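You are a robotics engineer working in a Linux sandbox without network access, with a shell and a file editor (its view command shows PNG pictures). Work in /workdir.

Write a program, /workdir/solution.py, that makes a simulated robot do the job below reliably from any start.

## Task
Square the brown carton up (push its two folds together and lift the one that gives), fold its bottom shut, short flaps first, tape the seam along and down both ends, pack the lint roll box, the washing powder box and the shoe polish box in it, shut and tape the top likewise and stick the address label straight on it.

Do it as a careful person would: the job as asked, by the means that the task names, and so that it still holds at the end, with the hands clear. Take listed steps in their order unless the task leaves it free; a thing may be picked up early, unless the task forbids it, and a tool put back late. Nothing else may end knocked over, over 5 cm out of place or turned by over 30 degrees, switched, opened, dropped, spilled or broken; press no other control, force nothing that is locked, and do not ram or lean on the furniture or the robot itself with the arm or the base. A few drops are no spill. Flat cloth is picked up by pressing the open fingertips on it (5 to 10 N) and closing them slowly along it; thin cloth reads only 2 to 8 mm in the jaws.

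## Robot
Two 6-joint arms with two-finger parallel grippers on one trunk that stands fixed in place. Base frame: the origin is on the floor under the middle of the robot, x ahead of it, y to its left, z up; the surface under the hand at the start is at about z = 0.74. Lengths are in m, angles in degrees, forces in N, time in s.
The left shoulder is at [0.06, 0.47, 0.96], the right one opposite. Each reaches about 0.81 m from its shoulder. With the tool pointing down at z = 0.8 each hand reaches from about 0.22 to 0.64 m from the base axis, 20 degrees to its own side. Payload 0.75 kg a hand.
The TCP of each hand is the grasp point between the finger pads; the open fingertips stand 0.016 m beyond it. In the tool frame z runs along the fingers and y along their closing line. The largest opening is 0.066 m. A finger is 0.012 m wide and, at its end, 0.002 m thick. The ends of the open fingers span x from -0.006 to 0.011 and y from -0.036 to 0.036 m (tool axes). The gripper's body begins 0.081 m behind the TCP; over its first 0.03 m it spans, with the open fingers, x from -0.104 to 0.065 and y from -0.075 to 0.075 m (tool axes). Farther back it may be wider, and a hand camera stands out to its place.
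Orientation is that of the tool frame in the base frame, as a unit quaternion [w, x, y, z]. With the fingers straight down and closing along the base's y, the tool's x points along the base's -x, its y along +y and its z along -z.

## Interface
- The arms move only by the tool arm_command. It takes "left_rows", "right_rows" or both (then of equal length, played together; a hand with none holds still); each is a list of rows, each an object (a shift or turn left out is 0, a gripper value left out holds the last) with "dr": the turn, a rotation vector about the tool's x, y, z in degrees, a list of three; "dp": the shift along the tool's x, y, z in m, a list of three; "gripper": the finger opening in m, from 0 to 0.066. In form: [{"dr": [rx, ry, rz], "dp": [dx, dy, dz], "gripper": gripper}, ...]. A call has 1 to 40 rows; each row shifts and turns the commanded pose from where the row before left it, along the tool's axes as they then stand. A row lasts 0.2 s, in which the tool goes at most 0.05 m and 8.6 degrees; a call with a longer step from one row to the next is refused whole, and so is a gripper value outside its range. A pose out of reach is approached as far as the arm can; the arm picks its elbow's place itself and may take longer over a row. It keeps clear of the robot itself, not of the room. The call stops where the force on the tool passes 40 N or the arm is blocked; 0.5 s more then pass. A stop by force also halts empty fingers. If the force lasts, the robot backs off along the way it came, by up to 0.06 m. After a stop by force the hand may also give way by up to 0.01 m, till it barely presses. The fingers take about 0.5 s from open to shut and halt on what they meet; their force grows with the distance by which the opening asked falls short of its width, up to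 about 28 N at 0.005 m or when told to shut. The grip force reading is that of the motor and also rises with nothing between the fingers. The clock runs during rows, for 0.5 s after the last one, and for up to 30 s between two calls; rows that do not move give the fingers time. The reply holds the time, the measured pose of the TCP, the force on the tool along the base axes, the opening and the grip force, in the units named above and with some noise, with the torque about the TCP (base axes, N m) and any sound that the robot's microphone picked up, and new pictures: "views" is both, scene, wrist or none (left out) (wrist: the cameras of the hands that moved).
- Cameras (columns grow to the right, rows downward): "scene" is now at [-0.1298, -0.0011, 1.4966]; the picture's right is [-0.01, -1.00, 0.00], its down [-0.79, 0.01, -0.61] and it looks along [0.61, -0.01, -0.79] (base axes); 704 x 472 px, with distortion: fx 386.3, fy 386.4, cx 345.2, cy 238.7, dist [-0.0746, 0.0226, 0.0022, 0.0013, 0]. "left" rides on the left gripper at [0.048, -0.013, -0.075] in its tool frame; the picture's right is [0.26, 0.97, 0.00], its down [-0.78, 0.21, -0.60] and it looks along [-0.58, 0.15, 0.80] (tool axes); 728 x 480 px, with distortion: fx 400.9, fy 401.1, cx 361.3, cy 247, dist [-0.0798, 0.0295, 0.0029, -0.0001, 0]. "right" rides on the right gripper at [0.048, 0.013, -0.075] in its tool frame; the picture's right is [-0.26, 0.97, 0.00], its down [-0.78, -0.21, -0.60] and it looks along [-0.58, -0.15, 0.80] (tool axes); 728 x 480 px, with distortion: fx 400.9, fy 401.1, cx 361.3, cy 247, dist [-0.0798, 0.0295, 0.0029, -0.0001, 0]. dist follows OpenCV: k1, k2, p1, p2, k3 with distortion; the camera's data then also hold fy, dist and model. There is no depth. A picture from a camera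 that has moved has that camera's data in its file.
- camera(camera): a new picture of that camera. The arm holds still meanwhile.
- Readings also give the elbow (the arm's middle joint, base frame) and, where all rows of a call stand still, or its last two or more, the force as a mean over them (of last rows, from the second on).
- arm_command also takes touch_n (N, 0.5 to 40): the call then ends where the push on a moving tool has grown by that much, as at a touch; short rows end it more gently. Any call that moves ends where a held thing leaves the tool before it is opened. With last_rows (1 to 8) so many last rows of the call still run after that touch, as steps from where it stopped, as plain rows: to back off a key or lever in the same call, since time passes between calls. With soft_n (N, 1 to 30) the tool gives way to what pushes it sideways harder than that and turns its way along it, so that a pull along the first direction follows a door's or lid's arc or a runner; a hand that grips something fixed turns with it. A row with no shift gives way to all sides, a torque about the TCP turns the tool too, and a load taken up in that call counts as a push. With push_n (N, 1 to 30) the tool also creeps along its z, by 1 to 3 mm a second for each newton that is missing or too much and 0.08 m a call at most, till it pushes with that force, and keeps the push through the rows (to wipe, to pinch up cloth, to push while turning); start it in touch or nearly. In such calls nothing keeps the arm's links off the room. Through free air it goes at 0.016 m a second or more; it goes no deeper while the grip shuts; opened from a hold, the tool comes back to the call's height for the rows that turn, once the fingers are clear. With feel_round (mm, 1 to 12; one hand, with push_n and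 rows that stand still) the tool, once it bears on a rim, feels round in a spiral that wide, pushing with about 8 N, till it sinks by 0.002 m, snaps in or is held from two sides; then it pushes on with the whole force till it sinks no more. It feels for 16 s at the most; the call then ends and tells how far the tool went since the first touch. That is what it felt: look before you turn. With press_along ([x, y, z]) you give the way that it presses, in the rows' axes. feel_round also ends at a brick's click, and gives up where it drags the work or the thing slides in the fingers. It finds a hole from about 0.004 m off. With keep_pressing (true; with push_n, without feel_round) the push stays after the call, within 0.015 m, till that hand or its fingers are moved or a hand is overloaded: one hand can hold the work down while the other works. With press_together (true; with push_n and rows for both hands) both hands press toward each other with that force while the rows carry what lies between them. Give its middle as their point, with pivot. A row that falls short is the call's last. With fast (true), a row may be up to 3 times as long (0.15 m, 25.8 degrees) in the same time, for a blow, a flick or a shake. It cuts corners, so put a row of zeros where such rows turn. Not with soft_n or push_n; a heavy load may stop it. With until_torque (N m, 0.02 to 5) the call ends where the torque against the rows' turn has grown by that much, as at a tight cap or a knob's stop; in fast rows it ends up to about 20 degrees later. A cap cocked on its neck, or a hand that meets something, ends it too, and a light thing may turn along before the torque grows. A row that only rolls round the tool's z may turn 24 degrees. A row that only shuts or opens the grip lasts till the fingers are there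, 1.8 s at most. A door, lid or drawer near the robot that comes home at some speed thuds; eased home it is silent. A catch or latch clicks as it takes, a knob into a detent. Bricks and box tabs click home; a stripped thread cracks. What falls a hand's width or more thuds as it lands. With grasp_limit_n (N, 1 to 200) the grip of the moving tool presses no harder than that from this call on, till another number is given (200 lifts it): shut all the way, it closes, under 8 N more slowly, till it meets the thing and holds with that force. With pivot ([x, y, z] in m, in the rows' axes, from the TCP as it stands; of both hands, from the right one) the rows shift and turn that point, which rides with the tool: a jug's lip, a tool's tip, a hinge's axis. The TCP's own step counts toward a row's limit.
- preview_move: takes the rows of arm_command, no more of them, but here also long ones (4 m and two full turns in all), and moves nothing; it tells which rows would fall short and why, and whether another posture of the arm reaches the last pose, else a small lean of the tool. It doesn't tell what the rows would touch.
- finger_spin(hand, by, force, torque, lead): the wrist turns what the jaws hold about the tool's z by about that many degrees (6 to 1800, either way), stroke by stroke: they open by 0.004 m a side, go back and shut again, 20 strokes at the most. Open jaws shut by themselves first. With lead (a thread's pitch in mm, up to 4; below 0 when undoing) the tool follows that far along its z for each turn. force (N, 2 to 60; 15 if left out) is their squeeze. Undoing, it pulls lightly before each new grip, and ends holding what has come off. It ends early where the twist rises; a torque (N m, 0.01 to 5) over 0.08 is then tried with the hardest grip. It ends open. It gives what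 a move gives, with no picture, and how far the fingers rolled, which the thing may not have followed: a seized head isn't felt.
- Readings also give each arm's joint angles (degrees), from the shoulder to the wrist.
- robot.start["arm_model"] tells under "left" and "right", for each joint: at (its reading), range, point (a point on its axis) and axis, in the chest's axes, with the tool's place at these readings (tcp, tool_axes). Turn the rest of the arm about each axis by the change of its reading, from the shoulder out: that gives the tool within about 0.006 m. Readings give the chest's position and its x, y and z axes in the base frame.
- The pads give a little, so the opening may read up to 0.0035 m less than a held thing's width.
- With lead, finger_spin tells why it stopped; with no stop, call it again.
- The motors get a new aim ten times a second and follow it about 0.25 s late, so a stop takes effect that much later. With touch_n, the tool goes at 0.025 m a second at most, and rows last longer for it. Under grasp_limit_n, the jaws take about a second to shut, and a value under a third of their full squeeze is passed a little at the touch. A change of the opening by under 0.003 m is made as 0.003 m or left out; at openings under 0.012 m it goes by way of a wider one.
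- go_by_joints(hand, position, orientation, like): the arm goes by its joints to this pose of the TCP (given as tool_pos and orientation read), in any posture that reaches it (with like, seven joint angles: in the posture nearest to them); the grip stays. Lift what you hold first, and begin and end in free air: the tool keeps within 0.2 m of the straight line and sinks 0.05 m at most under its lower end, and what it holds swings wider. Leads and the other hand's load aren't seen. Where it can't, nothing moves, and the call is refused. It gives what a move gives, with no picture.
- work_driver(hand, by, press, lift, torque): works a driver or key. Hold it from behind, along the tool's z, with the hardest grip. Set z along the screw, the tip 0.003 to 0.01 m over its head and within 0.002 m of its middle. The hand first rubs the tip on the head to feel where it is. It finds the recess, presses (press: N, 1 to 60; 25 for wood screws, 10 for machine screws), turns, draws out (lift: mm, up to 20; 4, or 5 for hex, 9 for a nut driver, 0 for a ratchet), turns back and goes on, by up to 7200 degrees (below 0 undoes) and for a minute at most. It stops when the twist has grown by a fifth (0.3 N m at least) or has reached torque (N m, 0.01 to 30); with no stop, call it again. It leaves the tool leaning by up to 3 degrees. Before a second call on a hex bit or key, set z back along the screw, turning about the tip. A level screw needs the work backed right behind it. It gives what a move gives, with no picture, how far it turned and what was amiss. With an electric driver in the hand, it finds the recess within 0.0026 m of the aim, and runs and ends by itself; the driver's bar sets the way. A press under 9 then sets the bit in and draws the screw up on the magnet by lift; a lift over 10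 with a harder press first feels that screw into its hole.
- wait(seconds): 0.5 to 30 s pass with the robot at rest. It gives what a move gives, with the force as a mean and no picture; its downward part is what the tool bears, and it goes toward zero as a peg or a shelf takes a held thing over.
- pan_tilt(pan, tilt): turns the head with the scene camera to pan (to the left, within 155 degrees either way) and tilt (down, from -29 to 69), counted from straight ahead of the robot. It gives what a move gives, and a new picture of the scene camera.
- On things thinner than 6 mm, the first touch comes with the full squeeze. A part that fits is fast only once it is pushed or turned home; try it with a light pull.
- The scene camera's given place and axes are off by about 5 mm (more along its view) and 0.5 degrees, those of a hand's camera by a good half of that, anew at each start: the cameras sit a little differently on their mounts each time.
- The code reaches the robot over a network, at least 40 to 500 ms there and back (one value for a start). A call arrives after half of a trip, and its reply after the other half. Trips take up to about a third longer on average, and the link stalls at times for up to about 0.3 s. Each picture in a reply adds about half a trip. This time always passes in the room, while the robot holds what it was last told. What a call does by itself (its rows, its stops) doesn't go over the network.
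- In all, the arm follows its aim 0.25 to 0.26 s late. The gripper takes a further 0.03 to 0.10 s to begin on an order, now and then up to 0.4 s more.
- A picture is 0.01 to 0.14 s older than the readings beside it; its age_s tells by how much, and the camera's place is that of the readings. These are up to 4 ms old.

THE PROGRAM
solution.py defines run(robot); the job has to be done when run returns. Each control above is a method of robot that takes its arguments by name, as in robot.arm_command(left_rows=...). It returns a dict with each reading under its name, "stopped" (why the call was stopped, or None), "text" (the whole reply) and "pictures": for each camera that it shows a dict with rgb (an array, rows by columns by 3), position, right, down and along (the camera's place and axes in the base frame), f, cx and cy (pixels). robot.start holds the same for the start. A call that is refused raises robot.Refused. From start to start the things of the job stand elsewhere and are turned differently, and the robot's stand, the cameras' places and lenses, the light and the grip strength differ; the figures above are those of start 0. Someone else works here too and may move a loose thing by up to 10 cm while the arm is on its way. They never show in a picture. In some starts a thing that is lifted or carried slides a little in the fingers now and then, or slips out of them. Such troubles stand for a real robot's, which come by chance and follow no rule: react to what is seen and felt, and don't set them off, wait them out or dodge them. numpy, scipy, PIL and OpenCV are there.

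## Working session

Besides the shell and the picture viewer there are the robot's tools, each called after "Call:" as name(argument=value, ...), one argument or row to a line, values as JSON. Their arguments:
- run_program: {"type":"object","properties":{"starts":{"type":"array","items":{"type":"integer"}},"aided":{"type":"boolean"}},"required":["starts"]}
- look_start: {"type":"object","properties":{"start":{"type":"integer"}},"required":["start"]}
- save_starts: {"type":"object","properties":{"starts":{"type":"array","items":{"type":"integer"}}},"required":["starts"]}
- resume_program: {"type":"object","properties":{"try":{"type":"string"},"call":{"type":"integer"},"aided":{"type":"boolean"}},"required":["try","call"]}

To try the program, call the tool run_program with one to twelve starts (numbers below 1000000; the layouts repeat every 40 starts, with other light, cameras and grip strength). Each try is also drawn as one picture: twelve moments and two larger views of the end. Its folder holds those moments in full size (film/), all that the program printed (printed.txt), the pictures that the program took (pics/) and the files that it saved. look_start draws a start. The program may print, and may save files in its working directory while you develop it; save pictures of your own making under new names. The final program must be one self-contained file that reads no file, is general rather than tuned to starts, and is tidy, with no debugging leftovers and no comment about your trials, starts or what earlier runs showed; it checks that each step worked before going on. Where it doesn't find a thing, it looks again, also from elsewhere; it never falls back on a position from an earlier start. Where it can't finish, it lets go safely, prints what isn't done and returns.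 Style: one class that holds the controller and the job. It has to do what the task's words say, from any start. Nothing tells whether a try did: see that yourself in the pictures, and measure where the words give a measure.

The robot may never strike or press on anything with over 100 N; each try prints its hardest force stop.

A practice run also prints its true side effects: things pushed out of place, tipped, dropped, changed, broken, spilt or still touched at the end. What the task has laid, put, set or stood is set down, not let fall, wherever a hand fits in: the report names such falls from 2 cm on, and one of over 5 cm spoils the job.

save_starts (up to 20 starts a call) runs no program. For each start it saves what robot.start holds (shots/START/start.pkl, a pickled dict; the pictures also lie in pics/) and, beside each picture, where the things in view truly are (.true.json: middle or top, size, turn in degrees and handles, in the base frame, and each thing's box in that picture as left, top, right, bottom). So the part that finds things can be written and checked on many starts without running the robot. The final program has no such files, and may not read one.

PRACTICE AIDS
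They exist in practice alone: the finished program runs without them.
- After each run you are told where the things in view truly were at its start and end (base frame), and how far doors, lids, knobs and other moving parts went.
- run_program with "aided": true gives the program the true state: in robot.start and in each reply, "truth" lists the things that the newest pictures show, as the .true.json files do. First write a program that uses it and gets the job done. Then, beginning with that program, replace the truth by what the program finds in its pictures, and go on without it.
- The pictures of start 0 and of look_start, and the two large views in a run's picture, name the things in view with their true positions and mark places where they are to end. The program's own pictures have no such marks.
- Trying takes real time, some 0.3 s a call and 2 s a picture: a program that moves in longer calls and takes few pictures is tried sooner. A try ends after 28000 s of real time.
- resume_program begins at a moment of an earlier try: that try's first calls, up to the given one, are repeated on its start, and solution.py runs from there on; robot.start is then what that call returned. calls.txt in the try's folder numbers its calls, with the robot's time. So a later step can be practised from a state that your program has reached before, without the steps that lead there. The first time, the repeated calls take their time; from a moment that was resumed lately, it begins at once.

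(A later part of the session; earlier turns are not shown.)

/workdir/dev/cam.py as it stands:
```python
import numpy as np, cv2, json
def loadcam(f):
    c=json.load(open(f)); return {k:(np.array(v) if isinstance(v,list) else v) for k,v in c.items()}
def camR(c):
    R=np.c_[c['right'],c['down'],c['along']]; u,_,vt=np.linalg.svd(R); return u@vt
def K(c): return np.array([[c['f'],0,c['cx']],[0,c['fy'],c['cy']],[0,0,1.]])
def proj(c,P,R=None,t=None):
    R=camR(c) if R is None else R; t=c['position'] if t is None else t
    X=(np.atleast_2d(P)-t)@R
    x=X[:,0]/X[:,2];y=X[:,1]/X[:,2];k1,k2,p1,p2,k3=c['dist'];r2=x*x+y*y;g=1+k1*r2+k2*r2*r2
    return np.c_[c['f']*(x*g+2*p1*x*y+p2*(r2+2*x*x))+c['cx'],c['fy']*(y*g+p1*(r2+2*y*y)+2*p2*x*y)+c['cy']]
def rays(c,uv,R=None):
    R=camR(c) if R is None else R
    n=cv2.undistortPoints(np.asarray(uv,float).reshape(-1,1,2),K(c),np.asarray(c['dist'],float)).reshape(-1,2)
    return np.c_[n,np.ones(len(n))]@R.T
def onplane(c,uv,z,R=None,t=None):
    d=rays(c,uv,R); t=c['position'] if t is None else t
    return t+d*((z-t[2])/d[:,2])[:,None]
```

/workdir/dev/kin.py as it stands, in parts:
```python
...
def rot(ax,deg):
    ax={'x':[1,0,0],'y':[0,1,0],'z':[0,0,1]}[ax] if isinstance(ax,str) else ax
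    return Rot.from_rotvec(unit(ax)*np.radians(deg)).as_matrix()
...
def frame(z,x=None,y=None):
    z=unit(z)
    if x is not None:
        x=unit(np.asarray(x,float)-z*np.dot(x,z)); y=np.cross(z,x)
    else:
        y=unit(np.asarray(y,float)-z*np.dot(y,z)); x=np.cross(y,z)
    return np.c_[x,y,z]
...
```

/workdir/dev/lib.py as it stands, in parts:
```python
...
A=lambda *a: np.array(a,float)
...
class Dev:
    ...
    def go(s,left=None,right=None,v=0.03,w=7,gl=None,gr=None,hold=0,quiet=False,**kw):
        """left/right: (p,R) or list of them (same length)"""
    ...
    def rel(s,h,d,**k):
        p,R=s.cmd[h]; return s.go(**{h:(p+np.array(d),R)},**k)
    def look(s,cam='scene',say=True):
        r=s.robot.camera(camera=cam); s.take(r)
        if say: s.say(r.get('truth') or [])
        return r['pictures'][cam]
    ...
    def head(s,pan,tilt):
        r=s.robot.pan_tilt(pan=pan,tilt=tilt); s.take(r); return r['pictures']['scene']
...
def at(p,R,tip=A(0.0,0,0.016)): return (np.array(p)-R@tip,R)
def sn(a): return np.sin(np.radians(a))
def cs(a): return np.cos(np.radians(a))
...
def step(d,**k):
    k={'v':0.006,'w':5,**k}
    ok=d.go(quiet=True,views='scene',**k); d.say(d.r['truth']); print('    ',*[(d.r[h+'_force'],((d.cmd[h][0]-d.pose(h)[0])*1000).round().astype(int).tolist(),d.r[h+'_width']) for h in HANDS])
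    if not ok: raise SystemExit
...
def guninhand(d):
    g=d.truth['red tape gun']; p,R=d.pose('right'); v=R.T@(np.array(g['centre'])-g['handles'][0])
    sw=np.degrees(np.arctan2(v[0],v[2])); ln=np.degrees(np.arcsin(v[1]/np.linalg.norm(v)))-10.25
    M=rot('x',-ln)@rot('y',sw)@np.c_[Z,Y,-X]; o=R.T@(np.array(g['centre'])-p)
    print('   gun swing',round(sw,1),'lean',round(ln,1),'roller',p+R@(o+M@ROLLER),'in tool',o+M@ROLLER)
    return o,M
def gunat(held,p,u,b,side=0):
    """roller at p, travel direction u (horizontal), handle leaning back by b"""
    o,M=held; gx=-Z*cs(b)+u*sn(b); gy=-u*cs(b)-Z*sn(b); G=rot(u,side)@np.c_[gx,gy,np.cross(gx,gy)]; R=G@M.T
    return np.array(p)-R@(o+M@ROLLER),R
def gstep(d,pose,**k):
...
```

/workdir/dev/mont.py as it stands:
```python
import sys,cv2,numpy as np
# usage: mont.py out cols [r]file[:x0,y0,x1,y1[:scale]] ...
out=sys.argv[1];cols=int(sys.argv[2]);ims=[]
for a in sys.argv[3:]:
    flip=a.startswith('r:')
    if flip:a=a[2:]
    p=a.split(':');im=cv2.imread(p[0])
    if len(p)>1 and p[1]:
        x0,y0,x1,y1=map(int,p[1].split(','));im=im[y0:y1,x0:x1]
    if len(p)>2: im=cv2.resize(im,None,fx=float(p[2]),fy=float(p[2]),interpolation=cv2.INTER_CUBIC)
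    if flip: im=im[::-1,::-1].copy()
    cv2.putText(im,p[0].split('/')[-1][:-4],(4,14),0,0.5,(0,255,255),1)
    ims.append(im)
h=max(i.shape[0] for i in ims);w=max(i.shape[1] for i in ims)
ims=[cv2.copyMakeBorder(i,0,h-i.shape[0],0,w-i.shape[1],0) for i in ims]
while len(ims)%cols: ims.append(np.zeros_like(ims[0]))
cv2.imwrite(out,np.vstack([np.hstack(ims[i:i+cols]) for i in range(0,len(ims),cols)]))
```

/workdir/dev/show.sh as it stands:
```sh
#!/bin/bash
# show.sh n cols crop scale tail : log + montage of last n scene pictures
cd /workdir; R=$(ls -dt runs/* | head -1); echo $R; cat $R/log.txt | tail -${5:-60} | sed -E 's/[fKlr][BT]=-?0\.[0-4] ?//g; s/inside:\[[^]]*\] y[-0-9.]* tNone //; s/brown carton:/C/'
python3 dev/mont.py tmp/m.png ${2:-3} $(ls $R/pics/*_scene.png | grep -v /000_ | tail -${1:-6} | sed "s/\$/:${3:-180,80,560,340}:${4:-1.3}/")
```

View /workdir/tmp/a.png

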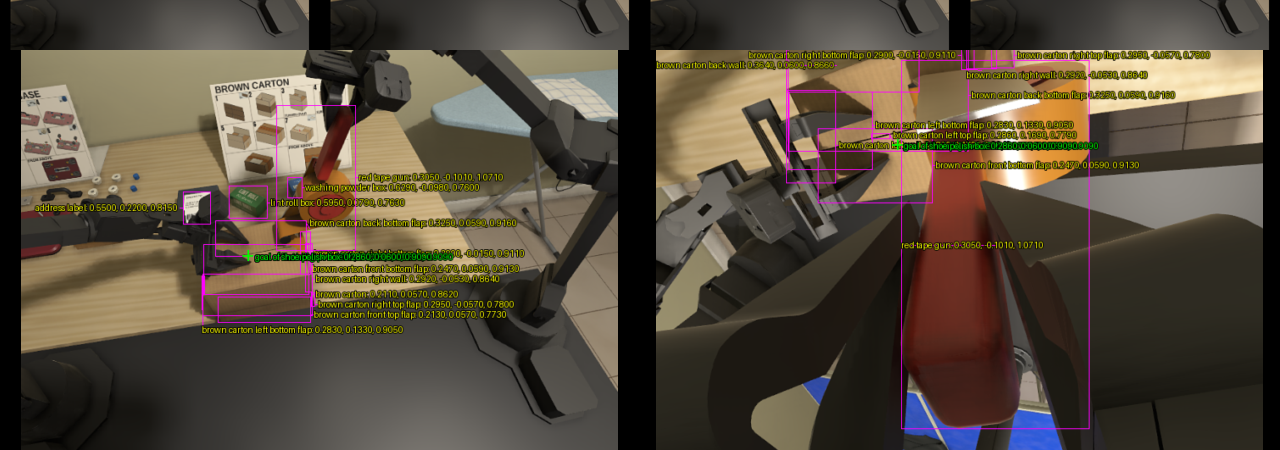

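```bash
cd /workdir; cat > solution.py <<'E'
import sys; sys.path.insert(0,'/workdir/dev')
from lib import *
def run(robot):
    d=Dev(robot,('059_start0',196)); d.v['say']=()
    c=A(0.283,0.02,0.917); a=rot('z',3)@Y; H=guninhand(d)
    G=lambda s,z,b: gunat(H,c+a*s+Z*z,a,b)
    gstep(d,G(0.03,0.04,28))
    p,R=d.cmd['left']
    step(d,left=(p+A(0,0.02,0.06),R)); step(d,left=(p+A(0,0.13,0.06),R),gl=0,v=0.02); 
    R=frame(-a*cs(30)-Z*sn(30),x=-Z); step(d,left=at(c+a*0.14-Z*0.09,R),gl=0.066,v=0.02)
    c=c-a*0.12+A(0.0,0,0)
    step(d,left=at(c+a*0.11-Z*0.09,R),right=G(0.02,0.04,28))
    d.rel('left',(0,0.1,0.0),quiet=True); d.head(-15,55)
    t=d.truth['brown carton']; a=rot('z',t['yaw']+90)@Y; c=A(*t['centre'][:2],0.917)+np.cross(a,Z)*0.076
    for s,z,b in ((0.03,0.0,25),(0.07,0.0,25),(0.105,0.0,25),(0.115,0.015,25),(0.14,0.012,25),(0.17,0.012,25),(0.17,0.012,35),(0.17,0.012,42),(0.17,0.02,50),(0.17,0.05,50),(0.05,0.12,40)): gstep(d,G(s,z,b))
E
```

```text
(no output)
```

Call:
resume_program(
  try="059_start0",
  call=196,
  aided=true,
)

```text
start 0: the program ran to its end; ended at 382 s after 18 calls; force stops 0; side effects: post gun is still touched; picture: runs/063_start0/film.png
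truly, at the start (base frame, m): brown carton middle [0.405, 0.005, 0.742], turned -90.0 degrees; lint roll box middle [0.595, 0.079, 0.763], turned 138.0 degrees; brown carton inside top [0.36, 0.005, 0.818], turned -90.0 degrees; washing powder box middle [0.629, -0.098, 0.76], turned 10.0 degrees; shoe polish box middle [0.6, -0.205, 0.758], turned -177.0 degrees; address label middle [0.55, 0.22, 0.815], turned -90.0 degrees; brown carton back bottom flap middle [0.316, -0.145, 0.751], turned to 0.0 degrees (shut 90.0, open 0.0); brown carton back wall middle [0.405, -0.145, 0.751], turned to 178.0 degrees (shut 90.0, open 0.0); brown carton left bottom flap middle [0.32, 0.04, 0.748], turned to 0.0 degrees (shut 90.0, open 0.0); brown carton front bottom flap middle [0.316, 0.005, 0.742], turned to 0.0 degrees (shut 90.0, open 0.0); brown carton back top flap middle [0.494, -0.145, 0.751], turned to 0.0 degrees (shut 90.0, open 0.0); brown carton left wall middle [0.405, 0.04, 0.748], turned to 2.0 degrees (shut 90.0, open 0.0); brown carton left top flap middle [0.49, 0.04, 0.748], turned to 0.0 degrees (shut 90.0, open 0.0); brown carton front top flap middle [0.494, 0.005, 0.742], turned to 0.0 degrees (shut 90.0, open 0.0); label feeder middle [0.576, 0.22, 0.777], turned -90.0 degrees; red tape gun middle [0.444, -0.403, 0.769], turned 5.0 degrees
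truly, at the end (base frame, m): brown carton middle [0.219, -0.123, 0.862], turned -90.0 degrees; lint roll box middle [0.595, 0.079, 0.763], turned 138.0 degrees; brown carton inside top [0.294, -0.123, 0.909], turned -90.0 degrees; washing powder box middle [0.629, -0.098, 0.76], turned 10.0 degrees; shoe polish box middle [0.6, -0.205, 0.758], turned -177.0 degrees; address label middle [0.55, 0.22, 0.815], turned -90.0 degrees; brown carton left wall middle [0.296, -0.013, 0.864], turned to 88.7 degrees (shut 90.0, open 0.0); red tape gun middle [0.299, -0.195, 1.095], turned 85.0 degrees; brown carton left top flap middle [0.298, -0.013, 0.779], turned to 0.7 degrees (shut 90.0, open 0.0); brown carton left bottom flap middle [0.294, -0.051, 0.906], turned to 98.3 degrees (shut 90.0, open 0.0); brown carton front bottom flap middle [0.256, -0.123, 0.914], turned to 90.3 degrees (shut 90.0, open 0.0); brown carton back bottom flap middle [0.333, -0.126, 0.916], turned to 90.3 degrees (shut 90.0, open 0.0); brown carton back wall middle [0.373, -0.126, 0.866], turned to 91.3 degrees (shut 90.0, open 0.0); brown carton front top flap middle [0.221, -0.123, 0.774], turned to -1.0 degrees (shut 90.0, open 0.0); brown carton right bottom flap middle [0.295, -0.198, 0.911], turned to 90.0 degrees (shut 90.0, open 0.0); label feeder middle [0.576, 0.22, 0.777], turned -90.0 degrees
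truly, parts that move: brown carton back bottom flap turns from 90 (shut) to 0 (open) degrees: 0 at the start, 0 to 90.4 on the way, 90.3 at the end; brown carton back wall turns from 90 (shut) to 0 (open) degrees: 178 at the start, 91.3 to 178 on the way, 91.3 at the end; brown carton left bottom flap turns from 90 (shut) to 0 (open) degrees: 0 at the start, 0 to 98.5 on the way, 98.3 at the end; brown carton front bottom flap turns from 90 (shut) to 0 (open) degrees: 0 at the start, 0 to 90.3 on the way, 90.3 at the end; brown carton back top flap turns from 90 (shut) to 0 (open) degrees: 0 at the start, 0 to 0 on the way, 0 at the end; brown carton left wall turns from 90 (shut) to 0 (open) degrees: 2 at the start, 2 to 88.7 on the way, 88.7 at the end; brown carton left top flap turns from 90 (shut) to 0 (open) degrees: 0 at the start, 0 to 1.5 on the way, 0.7 at the end; brown carton front top flap turns from 90 (shut) to 0 (open) degrees: 0 at the start, -1 to 0 on the way, -1 at the end
```

```bash
cd /workdir; dev/show.sh 16 4 220,130,460,310 1.5 60 | cut -c1-260
```

```text
runs/063_start0
   gun swing -9.9 lean -8.5 roller [0.2795 0.0558 0.929 ] in tool [-0.0553 -0.0636  0.2369]
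#197 C [0.207, 0.017, 0.862] -87.0 sw -6 play -2 roller [0.293 0.022 0.929] nose [ 0.04  0.35 -0.94] F [-3.5, -5.1, -7.4] [3, 1, 8] [] [90.3, 90.3]
#198 T KB=90.3 Kw=91.3 C[0.206, 0.02, 0.862] y-86.0 t88 fB=90.3 lB=98.4 lw=88.7 rB=90.0 rw=88.7
     ([-0.1, -0.5, -3.9], [-2, 0, 0], 0.0488) ([-3.5, -4.6, -8.4], [3, 1, 8], 0.0218)
#199 T KB=90.3 Kw=91.3 C[0.206, 0.02, 0.862] y-86.0 t88 fB=90.3 lB=98.4 lw=88.7 rB=90.0 rw=88.7
     ([4.8, -3.0, -0.9], [-4, 3, -6], 0.0229) ([-2.9, -5.4, -8.3], [3, 1, 8], 0.0218)
#200 T KB=90.3 Kw=91.3 C[0.206, 0.02, 0.862] y-86.0 t88 fB=90.3 lB=98.4 lw=88.7 rB=90.0 rw=88.7
     ([1.0, 0.9, 2.1], [-7, 3, -12], 0.0654) ([-3.2, -4.9, -8.2], [3, 1, 8], 0.0218)
#201 T KB=90.3 Kw=91.3 C[0.216, -0.109, 0.862] y-88.0 t88 fB=90.3 lB=98.4 lT=1.5 lw=88.7 rB=90.0 rw=88.7
     ([-2.4, 4.8, 1.0], [-4, 0, -10], 0.0654) ([4.6, 3.4, -1.5], [-3, -1, 9], 0.0218)
#204 C [0.216, -0.109, 0.862] -88.0 sw -7 play -8 roller [ 0.299 -0.066  0.927] nose [ 0.04  0.45 -0.89] F [2.1, -1.3, 9.9] [4, 0, -8] ['heard: rip'] [90.3, 90.3]
#205 C [0.216, -0.109, 0.862] -88.0 sw -8 play -9 roller [ 0.295 -0.025  0.928] nose [ 0.03  0.46 -0.89] F [-1.8, -3.8, 6.1] [3, -1, -7] ['heard: rip'] [90.3, 90.3]
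#206 C [0.216, -0.101, 0.869] -88.0 sw -8 play -9 roller [0.295 0.009 0.928] nose [ 0.03  0.46 -0.89] F [-1.0, -3.6, 3.9] [3, 0, -7] ['heard: rip'] [90.3, 90.3]
#207 C [0.22, -0.127, 0.862] -88.0 sw -7 play -6 roller [ 0.295 -0.002  0.917] nose [ 0.03  0.38 -0.92] F [-3.3, -3.8, -8.6] [3, 1, 7] [] [90.3, 90.3]
#208 C [0.22, -0.112, 0.874] -88.0 sw -7 play -5 roller [0.296 0.02  0.916] nose [ 0.03  0.37 -0.93] F [-2.7, -5.2, -4.0] [3, 1, 3] ['heard: snap'] [90.3, 90.3]
#209 C [0.221, -0.09, 0.888] -88.0 sw -7 play -4 roller [0.296 0.046 0.911] nose [ 0.03  0.35 -0.94] F [-3.2, -5.1, -7.1] [2, 1, 6] [] [90.3, 90.3]
#210 C [0.221, -0.128, 0.862] -87.0 sw -6 play -4 roller [0.3   0.051 0.911] nose [ 0.04  0.5  -0.87] F [2.4, 2.5, 5.2] [1, -2, 4] [] [90.3, 90.3]
#211 C [0.221, -0.128, 0.862] -87.0 sw -7 play -4 roller [0.3   0.061 0.926] nose [ 0.04  0.62 -0.78] F [1.1, 1.4, 10.8] [2, -3, -6] [] [90.3, 90.3]
#212 C [0.219, -0.12, 0.863] -90.0 sw -7 play -4 roller [0.303 0.064 0.944] nose [ 0.04  0.73 -0.68] F [0.2, -3.0, 13.8] [0, -1, -13] [] [90.3, 90.3]
#213 C [0.219, -0.123, 0.862] -90.0 sw -6 play -1 roller [0.3   0.047 0.932] nose [ 0.04  0.67 -0.74] F [-3.8, -2.7, -6.8] [4, 2, 11] [] [90.3, 90.3]
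#214 C [0.219, -0.123, 0.862] -90.0 sw -6 play -1 roller [ 0.305 -0.077  1.002] nose [ 0.04  0.53 -0.85] F [-1.6, -0.2, -8.3] [1, 1, 12] [] [90.3, 90.3]
```

View /workdir/tmp/m.png

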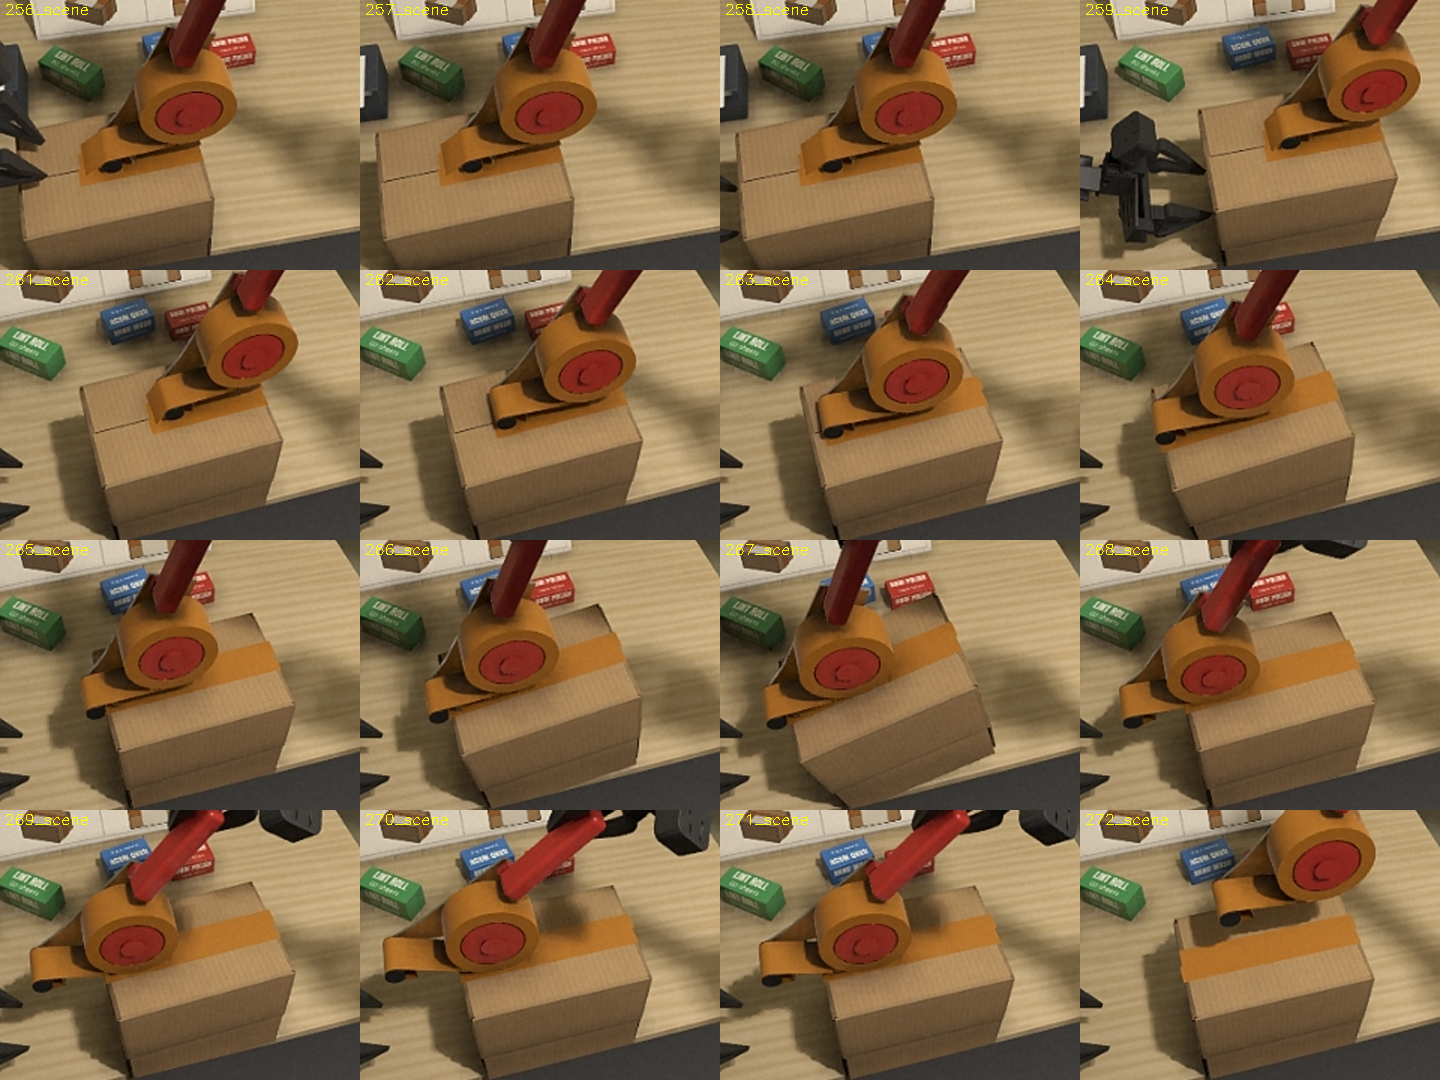

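```bash
cd /workdir; cat > solution.py <<'E'
import sys; sys.path.insert(0,'/workdir/dev')
from lib import *
def run(robot):
    d=Dev(robot,('063_start0',205)); d.v['say']=()
    t=d.truth['brown carton']; a=rot('z',t['yaw']+90)@Y; c=A(*t['centre'][:2],0.917)+np.cross(a,Z)*0.076
    R=frame(A(0.3,-1,-0.5),x=-Z); d.go(left=(c+a*0.27+A(-0.06,0,0.0),R),quiet=True)
    H=guninhand(d); H=(H[0],rot('x',-6)@H[1]); H=(H[0]+A(0,0.012,0.003),H[1])
    G=lambda s,z,b: gunat(H,c+a*s+Z*z,a,b)
    for s,z,b in ((0.075,0.012,22),(0.09,0.03,15),(0.12,0.035,12),(0.15,0.03,10),(0.175,0.03,10),(0.175,0.0,10),(0.17,-0.025,8),(0.16,-0.04,5),(0.145,-0.045,5),(0.13,-0.045,5),(0.16,0.0,15),(0.1,0.1,25)): gstep(d,G(s,z,b)); d.look('left',say=False)
E
cat > dev/show2.sh <<'E'
#!/bin/bash
cd /workdir; R=$(ls -dt runs/* | head -1); python3 dev/mont.py tmp/a.png $3 $(ls $R/pics/*_$1.png | grep -v /000_ | tail -$2 | sed "s/\$/:$4:$5/")
E
chmod +x dev/show2.sh
```

```text
(no output)
```

Call:
resume_program(
  try="063_start0",
  call=205,
  aided=true,
)

```text
start 0: the program ran to its end; ended at 371 s after 8 calls; force stops 0; side effects: post gun is still touched; picture: runs/064_start0/film.png
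truly, at the start (base frame, m): brown carton middle [0.405, 0.005, 0.742], turned -90.0 degrees; lint roll box middle [0.595, 0.079, 0.763], turned 138.0 degrees; brown carton inside top [0.36, 0.005, 0.818], turned -90.0 degrees; washing powder box middle [0.629, -0.098, 0.76], turned 10.0 degrees; shoe polish box middle [0.6, -0.205, 0.758], turned -177.0 degrees; address label middle [0.55, 0.22, 0.815], turned -90.0 degrees; brown carton back bottom flap middle [0.316, -0.145, 0.751], turned to 0.0 degrees (shut 90.0, open 0.0); brown carton back wall middle [0.405, -0.145, 0.751], turned to 178.0 degrees (shut 90.0, open 0.0); brown carton left bottom flap middle [0.32, 0.04, 0.748], turned to 0.0 degrees (shut 90.0, open 0.0); brown carton front bottom flap middle [0.316, 0.005, 0.742], turned to 0.0 degrees (shut 90.0, open 0.0); brown carton back top flap middle [0.494, -0.145, 0.751], turned to 0.0 degrees (shut 90.0, open 0.0); brown carton left wall middle [0.405, 0.04, 0.748], turned to 2.0 degrees (shut 90.0, open 0.0); brown carton left top flap middle [0.49, 0.04, 0.748], turned to 0.0 degrees (shut 90.0, open 0.0); brown carton front top flap middle [0.494, 0.005, 0.742], turned to 0.0 degrees (shut 90.0, open 0.0); label feeder middle [0.576, 0.22, 0.777], turned -90.0 degrees; red tape gun middle [0.444, -0.403, 0.769], turned 5.0 degrees
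truly, at the end (base frame, m): brown carton middle [0.216, -0.109, 0.862], turned -88.0 degrees; lint roll box middle [0.595, 0.079, 0.763], turned 138.0 degrees; brown carton inside top [0.292, -0.106, 0.909], turned -88.0 degrees; washing powder box middle [0.629, -0.098, 0.76], turned 10.0 degrees; shoe polish box middle [0.6, -0.205, 0.758], turned -177.0 degrees; address label middle [0.55, 0.22, 0.815], turned -90.0 degrees; red tape gun middle [0.298, -0.073, 1.072], turned 76.0 degrees; brown carton left wall middle [0.289, 0.004, 0.864], turned to 88.7 degrees (shut 90.0, open 0.0); brown carton left bottom flap middle [0.288, -0.033, 0.905], turned to 98.4 degrees (shut 90.0, open 0.0); brown carton left top flap middle [0.291, 0.003, 0.779], turned to 1.5 degrees (shut 90.0, open 0.0); brown carton front bottom flap middle [0.253, -0.107, 0.914], turned to 90.3 degrees (shut 90.0, open 0.0); brown carton back bottom flap middle [0.33, -0.107, 0.916], turned to 90.3 degrees (shut 90.0, open 0.0); brown carton right bottom flap middle [0.295, -0.181, 0.911], turned to 90.0 degrees (shut 90.0, open 0.0); brown carton back wall middle [0.37, -0.106, 0.867], turned to 91.3 degrees (shut 90.0, open 0.0); brown carton front top flap middle [0.218, -0.109, 0.773], turned to -0.4 degrees (shut 90.0, open 0.0); brown carton back top flap middle [0.373, -0.106, 0.778], turned to -0.5 degrees (shut 90.0, open 0.0)
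truly, parts that move: brown carton back bottom flap turns from 90 (shut) to 0 (open) degrees: 0 at the start, 0 to 90.4 on the way, 90.3 at the end; brown carton back wall turns from 90 (shut) to 0 (open) degrees: 178 at the start, 91.3 to 178 on the way, 91.3 at the end; brown carton left bottom flap turns from 90 (shut) to 0 (open) degrees: 0 at the start, 0 to 98.5 on the way, 98.4 at the end; brown carton front bottom flap turns from 90 (shut) to 0 (open) degrees: 0 at the start, 0 to 90.3 on the way, 90.3 at the end; brown carton back top flap turns from 90 (shut) to 0 (open) degrees: 0 at the start, -0.5 to 0 on the way, -0.5 at the end; brown carton left wall turns from 90 (shut) to 0 (open) degrees: 2 at the start, 2 to 88.7 on the way, 88.7 at the end; brown carton left top flap turns from 90 (shut) to 0 (open) degrees: 0 at the start, 0 to 1.5 on the way, 1.5 at the end; brown carton front top flap turns from 90 (shut) to 0 (open) degrees: 0 at the start, -0.4 to 0 on the way, -0.4 at the end
```

```bash
cd /workdir; dev/show.sh 12 4 220,130,460,310 1.5 60 | cut -c1-260; dev/show2.sh left 12 4 130,0,630,400 0.72
```

```text
runs/064_start0
   gun swing -7.8 lean -8.8 roller [ 0.2952 -0.0253  0.9284] in tool [-0.0479 -0.0667  0.2394]
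#207 C [0.216, -0.109, 0.862] -88.0 sw -6 play -6 roller [ 0.293 -0.026  0.928] nose [ 0.02  0.41 -0.91] F [-3.6, -3.2, -7.0] [3, 1, 8] [] [90.3, 90.3]
#209 C [0.216, -0.109, 0.862] -88.0 sw -5 play -1 roller [ 0.3   -0.027  0.939] nose [ 0.04  0.23 -0.97] F [-3.9, -5.8, -9.8] [1, 1, 7] [] [90.3, 90.3]
#211 C [0.216, -0.109, 0.862] -88.0 sw -5 play -1 roller [0.303 0.002 0.943] nose [ 0.05  0.18 -0.98] F [1.9, 2.5, -0.9] [1, 0, 8] [] [90.3, 90.3]
#213 r [ 0.3034 -0.0665  1.1869] lag [0. 0. 0.] [0. 0. 0.] F [2.8, 2.9, 0.5] w 0.0218 q [  60   30   21   -2  118 -123]
     ['right hand out of reach, approached as far as the arm can: row 1 (row 1: the arm is stretched; short by 0.007 m and 0.0 degrees)']
```

View /workdir/tmp/a.png

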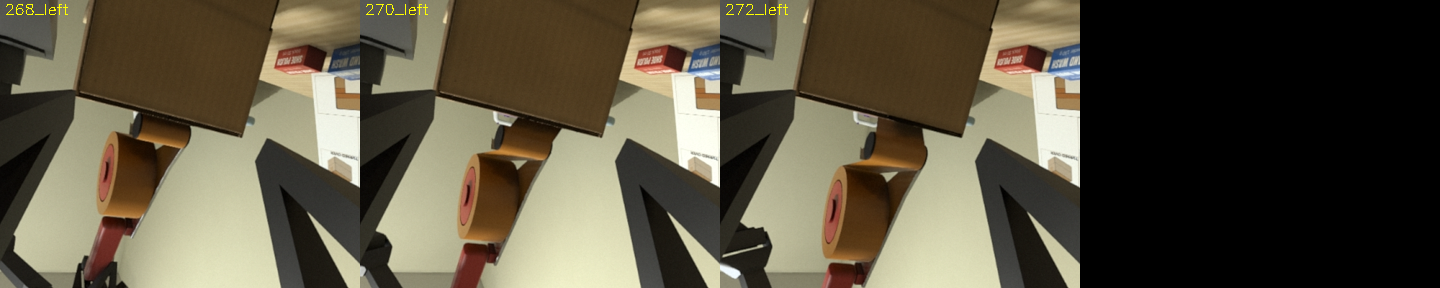

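```bash
cd /workdir; cat > solution.py <<'E'
import sys; sys.path.insert(0,'/workdir/dev')
from lib import *
def run(robot):
    d=Dev(robot,('063_start0',201)); d.v['say']=()
    d.go(left=(d.cmd['left'][0]+A(0.025,-0.12,0),d.cmd['left'][1]),right=(d.cmd['right'][0]+A(0.02,-0.12,0),d.cmd['right'][1]),v=0.008,quiet=True)
    d.head(-25,55)
    t=d.truth['brown carton']; a=rot('z',t['yaw']+90)@Y; c=A(*t['centre'][:2],0.917)+np.cross(a,Z)*0.076
    R=frame(A(0.45,-1,-0.6),x=-Z); d.go(left=(c+a*0.28+A(-0.09,0,0.02),R),quiet=True)
    H=guninhand(d)
    G=lambda s,z,b: gunat(H,c+a*s+Z*z,a,b)
    for s,z,b in ((0.03,0.0,22),(0.07,0.0,22)): gstep(d,G(s,z,b))
    for s,z,b in ((0.1,0.035,15),(0.15,0.035,10),(0.175,0.03,10),(0.175,0.0,10),(0.17,-0.025,8),(0.16,-0.04,5),(0.145,-0.045,5),(0.13,-0.045,5),(0.115,-0.045,5),(0.16,-0.03,5),(0.16,0.03,15),(0.1,0.1,25)): gstep(d,G(s,z,b)); d.look('left',say=False)
E
```

```text
(no output)
```

Call:
resume_program(
  try="063_start0",
  call=201,
  aided=true,
)

```text
start 0: the program ran to its end; ended at 364 s after 3 calls; force stops 0; side effects: post gun is still touched; picture: runs/065_start0/film.png
truly, at the start (base frame, m): brown carton middle [0.405, 0.005, 0.742], turned -90.0 degrees; lint roll box middle [0.595, 0.079, 0.763], turned 138.0 degrees; brown carton inside top [0.36, 0.005, 0.818], turned -90.0 degrees; washing powder box middle [0.629, -0.098, 0.76], turned 10.0 degrees; shoe polish box middle [0.6, -0.205, 0.758], turned -177.0 degrees; address label middle [0.55, 0.22, 0.815], turned -90.0 degrees; brown carton back bottom flap middle [0.316, -0.145, 0.751], turned to 0.0 degrees (shut 90.0, open 0.0); brown carton back wall middle [0.405, -0.145, 0.751], turned to 178.0 degrees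 (shut 90.0, open 0.0); brown carton left bottom flap middle [0.32, 0.04, 0.748], turned to 0.0 degrees (shut 90.0, open 0.0); brown carton front bottom flap middle [0.316, 0.005, 0.742], turned to 0.0 degrees (shut 90.0, open 0.0); brown carton back top flap middle [0.494, -0.145, 0.751], turned to 0.0 degrees (shut 90.0, open 0.0); brown carton left wall middle [0.405, 0.04, 0.748], turned to 2.0 degrees (shut 90.0, open 0.0); brown carton left top flap middle [0.49, 0.04, 0.748], turned to 0.0 degrees (shut 90.0, open 0.0); brown carton front top flap middle [0.494, 0.005, 0.742], turned to 0.0 degrees (shut 90.0, open 0.0); label feeder middle [0.576, 0.22, 0.777], turned -90.0 degrees; red tape gun middle [0.444, -0.403, 0.769], turned 5.0 degrees
truly, at the end (base frame, m): brown carton middle [0.219, -0.23, 0.862], turned -88.0 degrees; lint roll box middle [0.595, 0.079, 0.763], turned 138.0 degrees; brown carton inside top [0.294, -0.227, 0.909], turned -88.0 degrees; washing powder box middle [0.629, -0.098, 0.76], turned 10.0 degrees; shoe polish box middle [0.6, -0.205, 0.758], turned -177.0 degrees; address label middle [0.55, 0.22, 0.815], turned -90.0 degrees; red tape gun middle [0.323, -0.315, 1.045], turned 82.0 degrees; brown carton left wall middle [0.292, -0.116, 0.864], turned to 88.7 degrees (shut 90.0, open 0.0); brown carton left bottom flap middle [0.291, -0.154, 0.905], turned to 98.4 degrees (shut 90.0, open 0.0); brown carton left top flap middle [0.294, -0.117, 0.779], turned to 1.5 degrees (shut 90.0, open 0.0); brown carton front bottom flap middle [0.256, -0.228, 0.914], turned to 90.3 degrees (shut 90.0, open 0.0); brown carton right bottom flap middle [0.298, -0.302, 0.911], turned to 90.0 degrees (shut 90.0, open 0.0); brown carton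 back bottom flap middle [0.333, -0.228, 0.916], turned to 90.3 degrees (shut 90.0, open 0.0); brown carton back wall middle [0.373, -0.227, 0.867], turned to 91.3 degrees (shut 90.0, open 0.0); brown carton front top flap middle [0.221, -0.23, 0.773], turned to -0.4 degrees (shut 90.0, open 0.0); brown carton right wall middle [0.3, -0.34, 0.865], turned to 88.7 degrees (shut 90.0, open 0.0)
truly, parts that move: brown carton back bottom flap turns from 90 (shut) to 0 (open) degrees: 0 at the start, 0 to 90.4 on the way, 90.3 at the end; brown carton back wall turns from 90 (shut) to 0 (open) degrees: 178 at the start, 91.3 to 178 on the way, 91.3 at the end; brown carton left bottom flap turns from 90 (shut) to 0 (open) degrees: 0 at the start, 0 to 98.5 on the way, 98.4 at the end; brown carton front bottom flap turns from 90 (shut) to 0 (open) degrees: 0 at the start, 0 to 90.3 on the way, 90.3 at the end; brown carton back top flap turns from 90 (shut) to 0 (open) degrees: 0 at the start, 0 to 0 on the way, 0 at the end; brown carton left wall turns from 90 (shut) to 0 (open) degrees: 2 at the start, 2 to 88.7 on the way, 88.7 at the end; brown carton left top flap turns from 90 (shut) to 0 (open) degrees: 0 at the start, 0 to 1.5 on the way, 1.5 at the end; brown carton front top flap turns from 90 (shut) to 0 (open) degrees: 0 at the start, -0.4 to 0 on the way, -0.4 at the end
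```

```bash
cd /workdir; dev/show.sh 12 4 220,130,460,310 1.5 60 | cut -c1-260; dev/show2.sh left 12 4 180,0,580,300 0.9
```

```text
runs/065_start0
#204 l [0.2329 0.0106 0.9117] lag [0. 0. 0.] [0. 0. 0.] F [2.2, -4.5, -3.8] w 0.0654 q [  68   13  127  172   21 -175]
     ['left hand out of reach, approached as far as the arm can: row 12 (row 12: joint 6 at its end (1 is at the shoulder); short by 0.004 m and 1.0 degrees)']ls: cannot access 'runs/065_start0/pics/*_left.png': No such file or directory
Traceback (most recent call last):
  File "/workdir/dev/mont.py", line 14, in <module>
    h=max(i.shape[0] for i in ims);w=max(i.shape[1] for i in ims)
ValueError: max() iterable argument is empty
```

View /workdir/tmp/a.png

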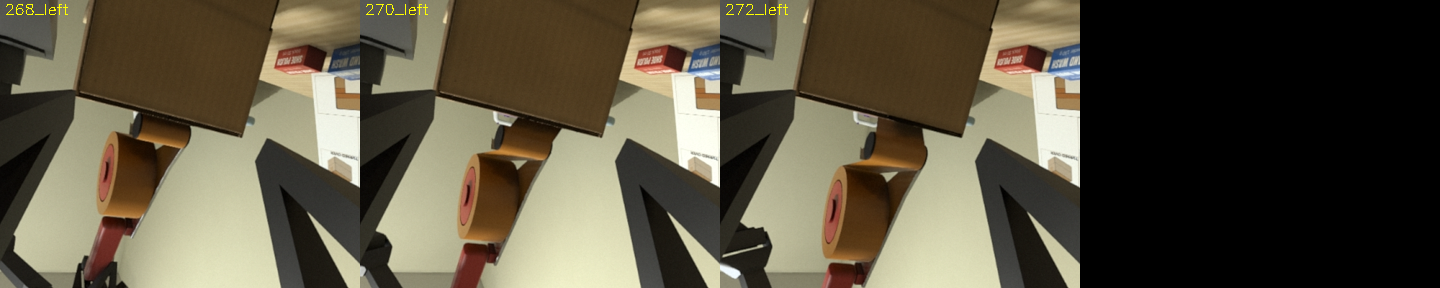

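```bash
cd /workdir; sed -i "s/    R=frame(A(0.45,-1,-0.6).*/    d.rel('left',(0.03,0.16,0),quiet=True)/; s/; d.look('left',say=False)//; s/d.head(-25,55)/d.head(-25,52)/" solution.py
```

```text
(no output)
```

Call:
resume_program(
  try="063_start0",
  call=201,
  aided=true,
)

```text
start 0: the program ran to its end; ended at 393 s after 17 calls; force stops 0; side effects: post gun is still touched; picture: runs/066_start0/film.png
truly, at the start (base frame, m): brown carton middle [0.405, 0.005, 0.742], turned -90.0 degrees; lint roll box middle [0.595, 0.079, 0.763], turned 138.0 degrees; brown carton inside top [0.36, 0.005, 0.818], turned -90.0 degrees; washing powder box middle [0.629, -0.098, 0.76], turned 10.0 degrees; shoe polish box middle [0.6, -0.205, 0.758], turned -177.0 degrees; address label middle [0.55, 0.22, 0.815], turned -90.0 degrees; brown carton back bottom flap middle [0.316, -0.145, 0.751], turned to 0.0 degrees (shut 90.0, open 0.0); brown carton back wall middle [0.405, -0.145, 0.751], turned to 178.0 degrees (shut 90.0, open 0.0); brown carton left bottom flap middle [0.32, 0.04, 0.748], turned to 0.0 degrees (shut 90.0, open 0.0); brown carton front bottom flap middle [0.316, 0.005, 0.742], turned to 0.0 degrees (shut 90.0, open 0.0); brown carton back top flap middle [0.494, -0.145, 0.751], turned to 0.0 degrees (shut 90.0, open 0.0); brown carton left wall middle [0.405, 0.04, 0.748], turned to 2.0 degrees (shut 90.0, open 0.0); brown carton left top flap middle [0.49, 0.04, 0.748], turned to 0.0 degrees (shut 90.0, open 0.0); brown carton front top flap middle [0.494, 0.005, 0.742], turned to 0.0 degrees (shut 90.0, open 0.0); label feeder middle [0.576, 0.22, 0.777], turned -90.0 degrees; red tape gun middle [0.444, -0.403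, 0.769], turned 5.0 degrees
truly, at the end (base frame, m): brown carton middle [0.219, -0.258, 0.862], turned -87.0 degrees; lint roll box middle [0.595, 0.079, 0.763], turned 138.0 degrees; brown carton inside top [0.295, -0.255, 0.909], turned -87.0 degrees; washing powder box middle [0.629, -0.098, 0.76], turned 10.0 degrees; shoe polish box middle [0.6, -0.205, 0.758], turned -177.0 degrees; address label middle [0.55, 0.22, 0.815], turned -90.0 degrees; red tape gun middle [0.302, -0.24, 1.113], turned 87.0 degrees; brown carton left wall middle [0.291, -0.145, 0.864], turned to 88.7 degrees (shut 90.0, open 0.0); brown carton left top flap middle [0.293, -0.144, 0.779], turned to -1.5 degrees (shut 90.0, open 0.0); brown carton left bottom flap middle [0.291, -0.182, 0.905], turned to 98.4 degrees (shut 90.0, open 0.0); label feeder middle [0.576, 0.22, 0.777], turned -90.0 degrees; brown carton back bottom flap middle [0.333, -0.256, 0.916], turned to 90.3 degrees (shut 90.0, open 0.0); brown carton back wall middle [0.373, -0.254, 0.867], turned to 91.3 degrees (shut 90.0, open 0.0); brown carton front bottom flap middle [0.256, -0.257, 0.914], turned to 90.3 degrees (shut 90.0, open 0.0); brown carton back top flap middle [0.376, -0.254, 0.778], turned to -0.6 degrees (shut 90.0, open 0.0); brown carton right bottom flap middle [0.299, -0.33, 0.911], turned to 90.0 degrees (shut 90.0, open 0.0)
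truly, parts that move: brown carton back bottom flap turns from 90 (shut) to 0 (open) degrees: 0 at the start, 0 to 90.3 on the way, 90.3 at the end; brown carton back wall turns from 90 (shut) to 0 (open) degrees: 178 at the start, 91.2 to 178 on the way, 91.3 at the end; brown carton left bottom flap turns from 90 (shut) to 0 (open) degrees: 0 at the start, 0 to 98.4 on the way, 98.4 at the end; brown carton front bottom flap turns from 90 (shut) to 0 (open) degrees: 0 at the start, 0 to 90.3 on the way, 90.3 at the end; brown carton back top flap turns from 90 (shut) to 0 (open) degrees: 0 at the start, -0.6 to 0 on the way, -0.6 at the end; brown carton left wall turns from 90 (shut) to 0 (open) degrees: 2 at the start, 2 to 88.7 on the way, 88.7 at the end; brown carton left top flap turns from 90 (shut) to 0 (open) degrees: 0 at the start, -6.2 to 1.5 on the way, -1.5 at the end; brown carton front top flap turns from 90 (shut) to 0 (open) degrees: 0 at the start, -0.4 to 0 on the way, -0.4 at the end
```

```bash
cd /workdir; dev/show.sh 12 4 250,140,430,290 2 60 | cut -c1-260
```

```text
runs/066_start0
   gun swing -5.3 lean -3.1 roller [ 0.3282 -0.2145  0.9335] in tool [-0.0375 -0.048   0.2498]
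#205 C [0.219, -0.23, 0.862] -88.0 sw -3 play -7 roller [ 0.303 -0.181  0.928] nose [ 0.03  0.45 -0.89] F [2.8, -0.6, 6.7] [0, 1, 0] ['heard: rip'] [90.3, 90.3]
#206 C [0.219, -0.23, 0.862] -88.0 sw -4 play -7 roller [ 0.292 -0.143  0.928] nose [ 0.    0.45 -0.89] F [-3.1, -3.8, 1.7] [4, 1, 1] ['heard: rip'] [90.3, 90.3]
#207 C [0.219, -0.23, 0.862] -88.0 sw -3 play -3 roller [ 0.299 -0.138  0.945] nose [ 0.03  0.25 -0.97] F [-3.0, -3.6, -8.6] [1, 2, 6] [] [90.3, 90.3]
#208 C [0.219, -0.23, 0.862] -88.0 sw -3 play -2 roller [ 0.297 -0.092  0.944] nose [ 0.03  0.16 -0.99] F [-4.0, -5.0, -8.6] [1, 1, 6] [] [90.3, 90.3]
#209 C [0.219, -0.23, 0.862] -88.0 sw -3 play -2 roller [ 0.299 -0.07   0.939] nose [ 0.03  0.15 -0.99] F [-3.8, -6.1, -10.4] [0, 2, 5] [] [90.3, 90.3]
#210 C [0.219, -0.23, 0.862] -88.0 sw -4 play -2 roller [ 0.296 -0.068  0.902] nose [ 0.01  0.14 -0.99] F [5.0, 8.4, 1.5] [-3, -3, 13] [] [90.3, 90.3]
#211 C [0.219, -0.232, 0.862] -88.0 sw -4 play -2 roller [ 0.296 -0.069  0.884] nose [ 0.02  0.12 -0.99] F [5.0, 7.2, 5.8] [0, -3, 6] [] [90.3, 90.3]
#212 C [0.219, -0.234, 0.862] -88.0 sw -5 play -2 roller [ 0.292 -0.069  0.883] nose [ 0.02  0.1  -0.99] F [-1.5, -0.1, 2.7] [3, -2, -5] [] [90.3, 90.3]
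#213 C [0.219, -0.234, 0.862] -88.0 sw -5 play -7 roller [ 0.287 -0.06   0.885] nose [ 0.    0.19 -0.98] F [4.3, 7.8, 11.7] [4, -6, -5] [] [90.3, 90.3]
#214 C [0.22, -0.245, 0.862] -87.0 sw -6 play -8 roller [ 0.283 -0.071  0.886] nose [-0.01  0.2  -0.98] F [3.1, 7.9, 11.6] [7, -8, -6] [] [90.3, 90.3]
#215 C [0.22, -0.259, 0.862] -87.0 sw -6 play -8 roller [ 0.283 -0.082  0.887] nose [-0.01  0.21 -0.98] F [1.2, 8.0, 11.4] [7, -8, -5] [] [90.3, 90.3]
#216 C [0.219, -0.258, 0.862] -87.0 sw -3 play -2 roller [ 0.296 -0.084  0.881] nose [ 0.03  0.06 -1.  ] F [-4.3, -4.9, -8.6] [2, 2, 5] [] [90.3, 90.3]
#217 C [0.219, -0.258, 0.862] -87.0 sw -3 play -2 roller [ 0.299 -0.084  0.93 ] nose [ 0.02  0.21 -0.98] F [4.2, 5.6, -1.9] [-2, -3, 12] [] [90.3, 90.3]
#218 C [0.219, -0.258, 0.862] -87.0 sw -3 play -2 roller [ 0.303 -0.137  1.003] nose [ 0.02  0.4  -0.92] F [4.1, 2.2, -1.3] [-4, 0, 10] [] [90.3, 90.3]
```

View /workdir/tmp/m.png

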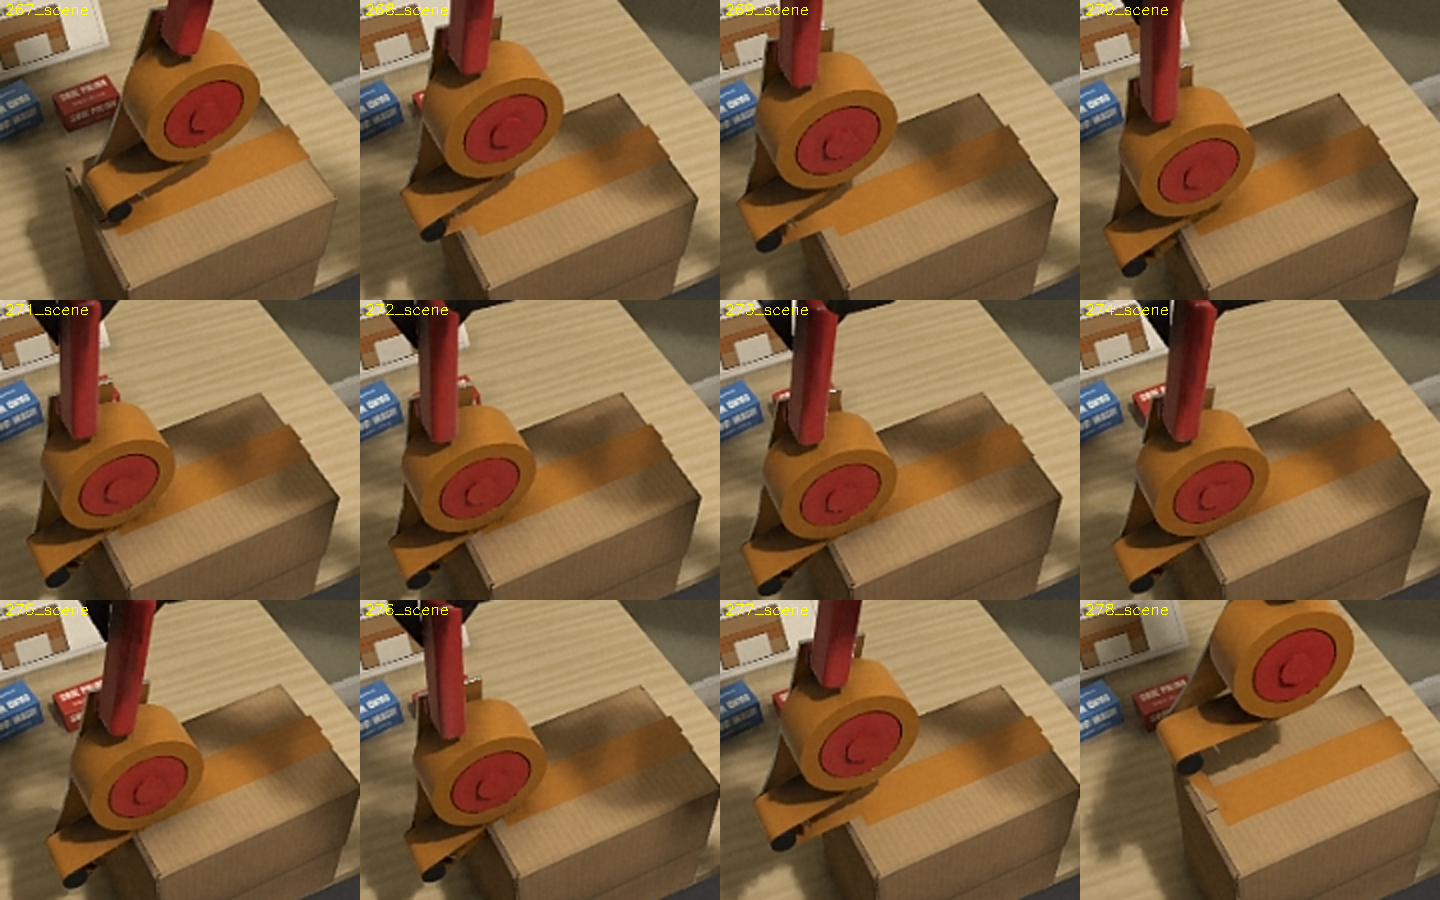

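```bash
cd /workdir; cat > solution.py <<'E'
import sys; sys.path.insert(0,'/workdir/dev')
from lib import *
def run(robot):
    d=Dev(robot,('059_start0',185)); d.v['say']=()
    c=A(0.288,0.02,0.917); a=-rot('z',3)@Y; H=guninhand(d)
    G=lambda s,z,b: gunat(H,c+a*s+Z*z,a,b)
    d.go(right=G(0.22,0.06,-20),quiet=True); d.head(-15,55); H=guninhand(d)
    gstep(d,G(0.05,0.05,-25)); H=guninhand(d)
    for s,z,b in ((0.05,0.015,-25),(0.05,0.0,-25),(0.09,0.0,-30),(0.105,0.0,-45),(0.12,0.012,-65),(0.128,0.0,-70),(0.12,-0.005,-70),(0.11,-0.005,-70),(0.11,-0.02,-70),(0.11,-0.04,-70),(0.11,-0.04,-60),(0.11,-0.04,-50),(0.11,-0.04,-40),(0.11,-0.04,-30),(0.16,-0.03,-40)): gstep(d,G(s,z,b))
E
```

```text
(no output)
```

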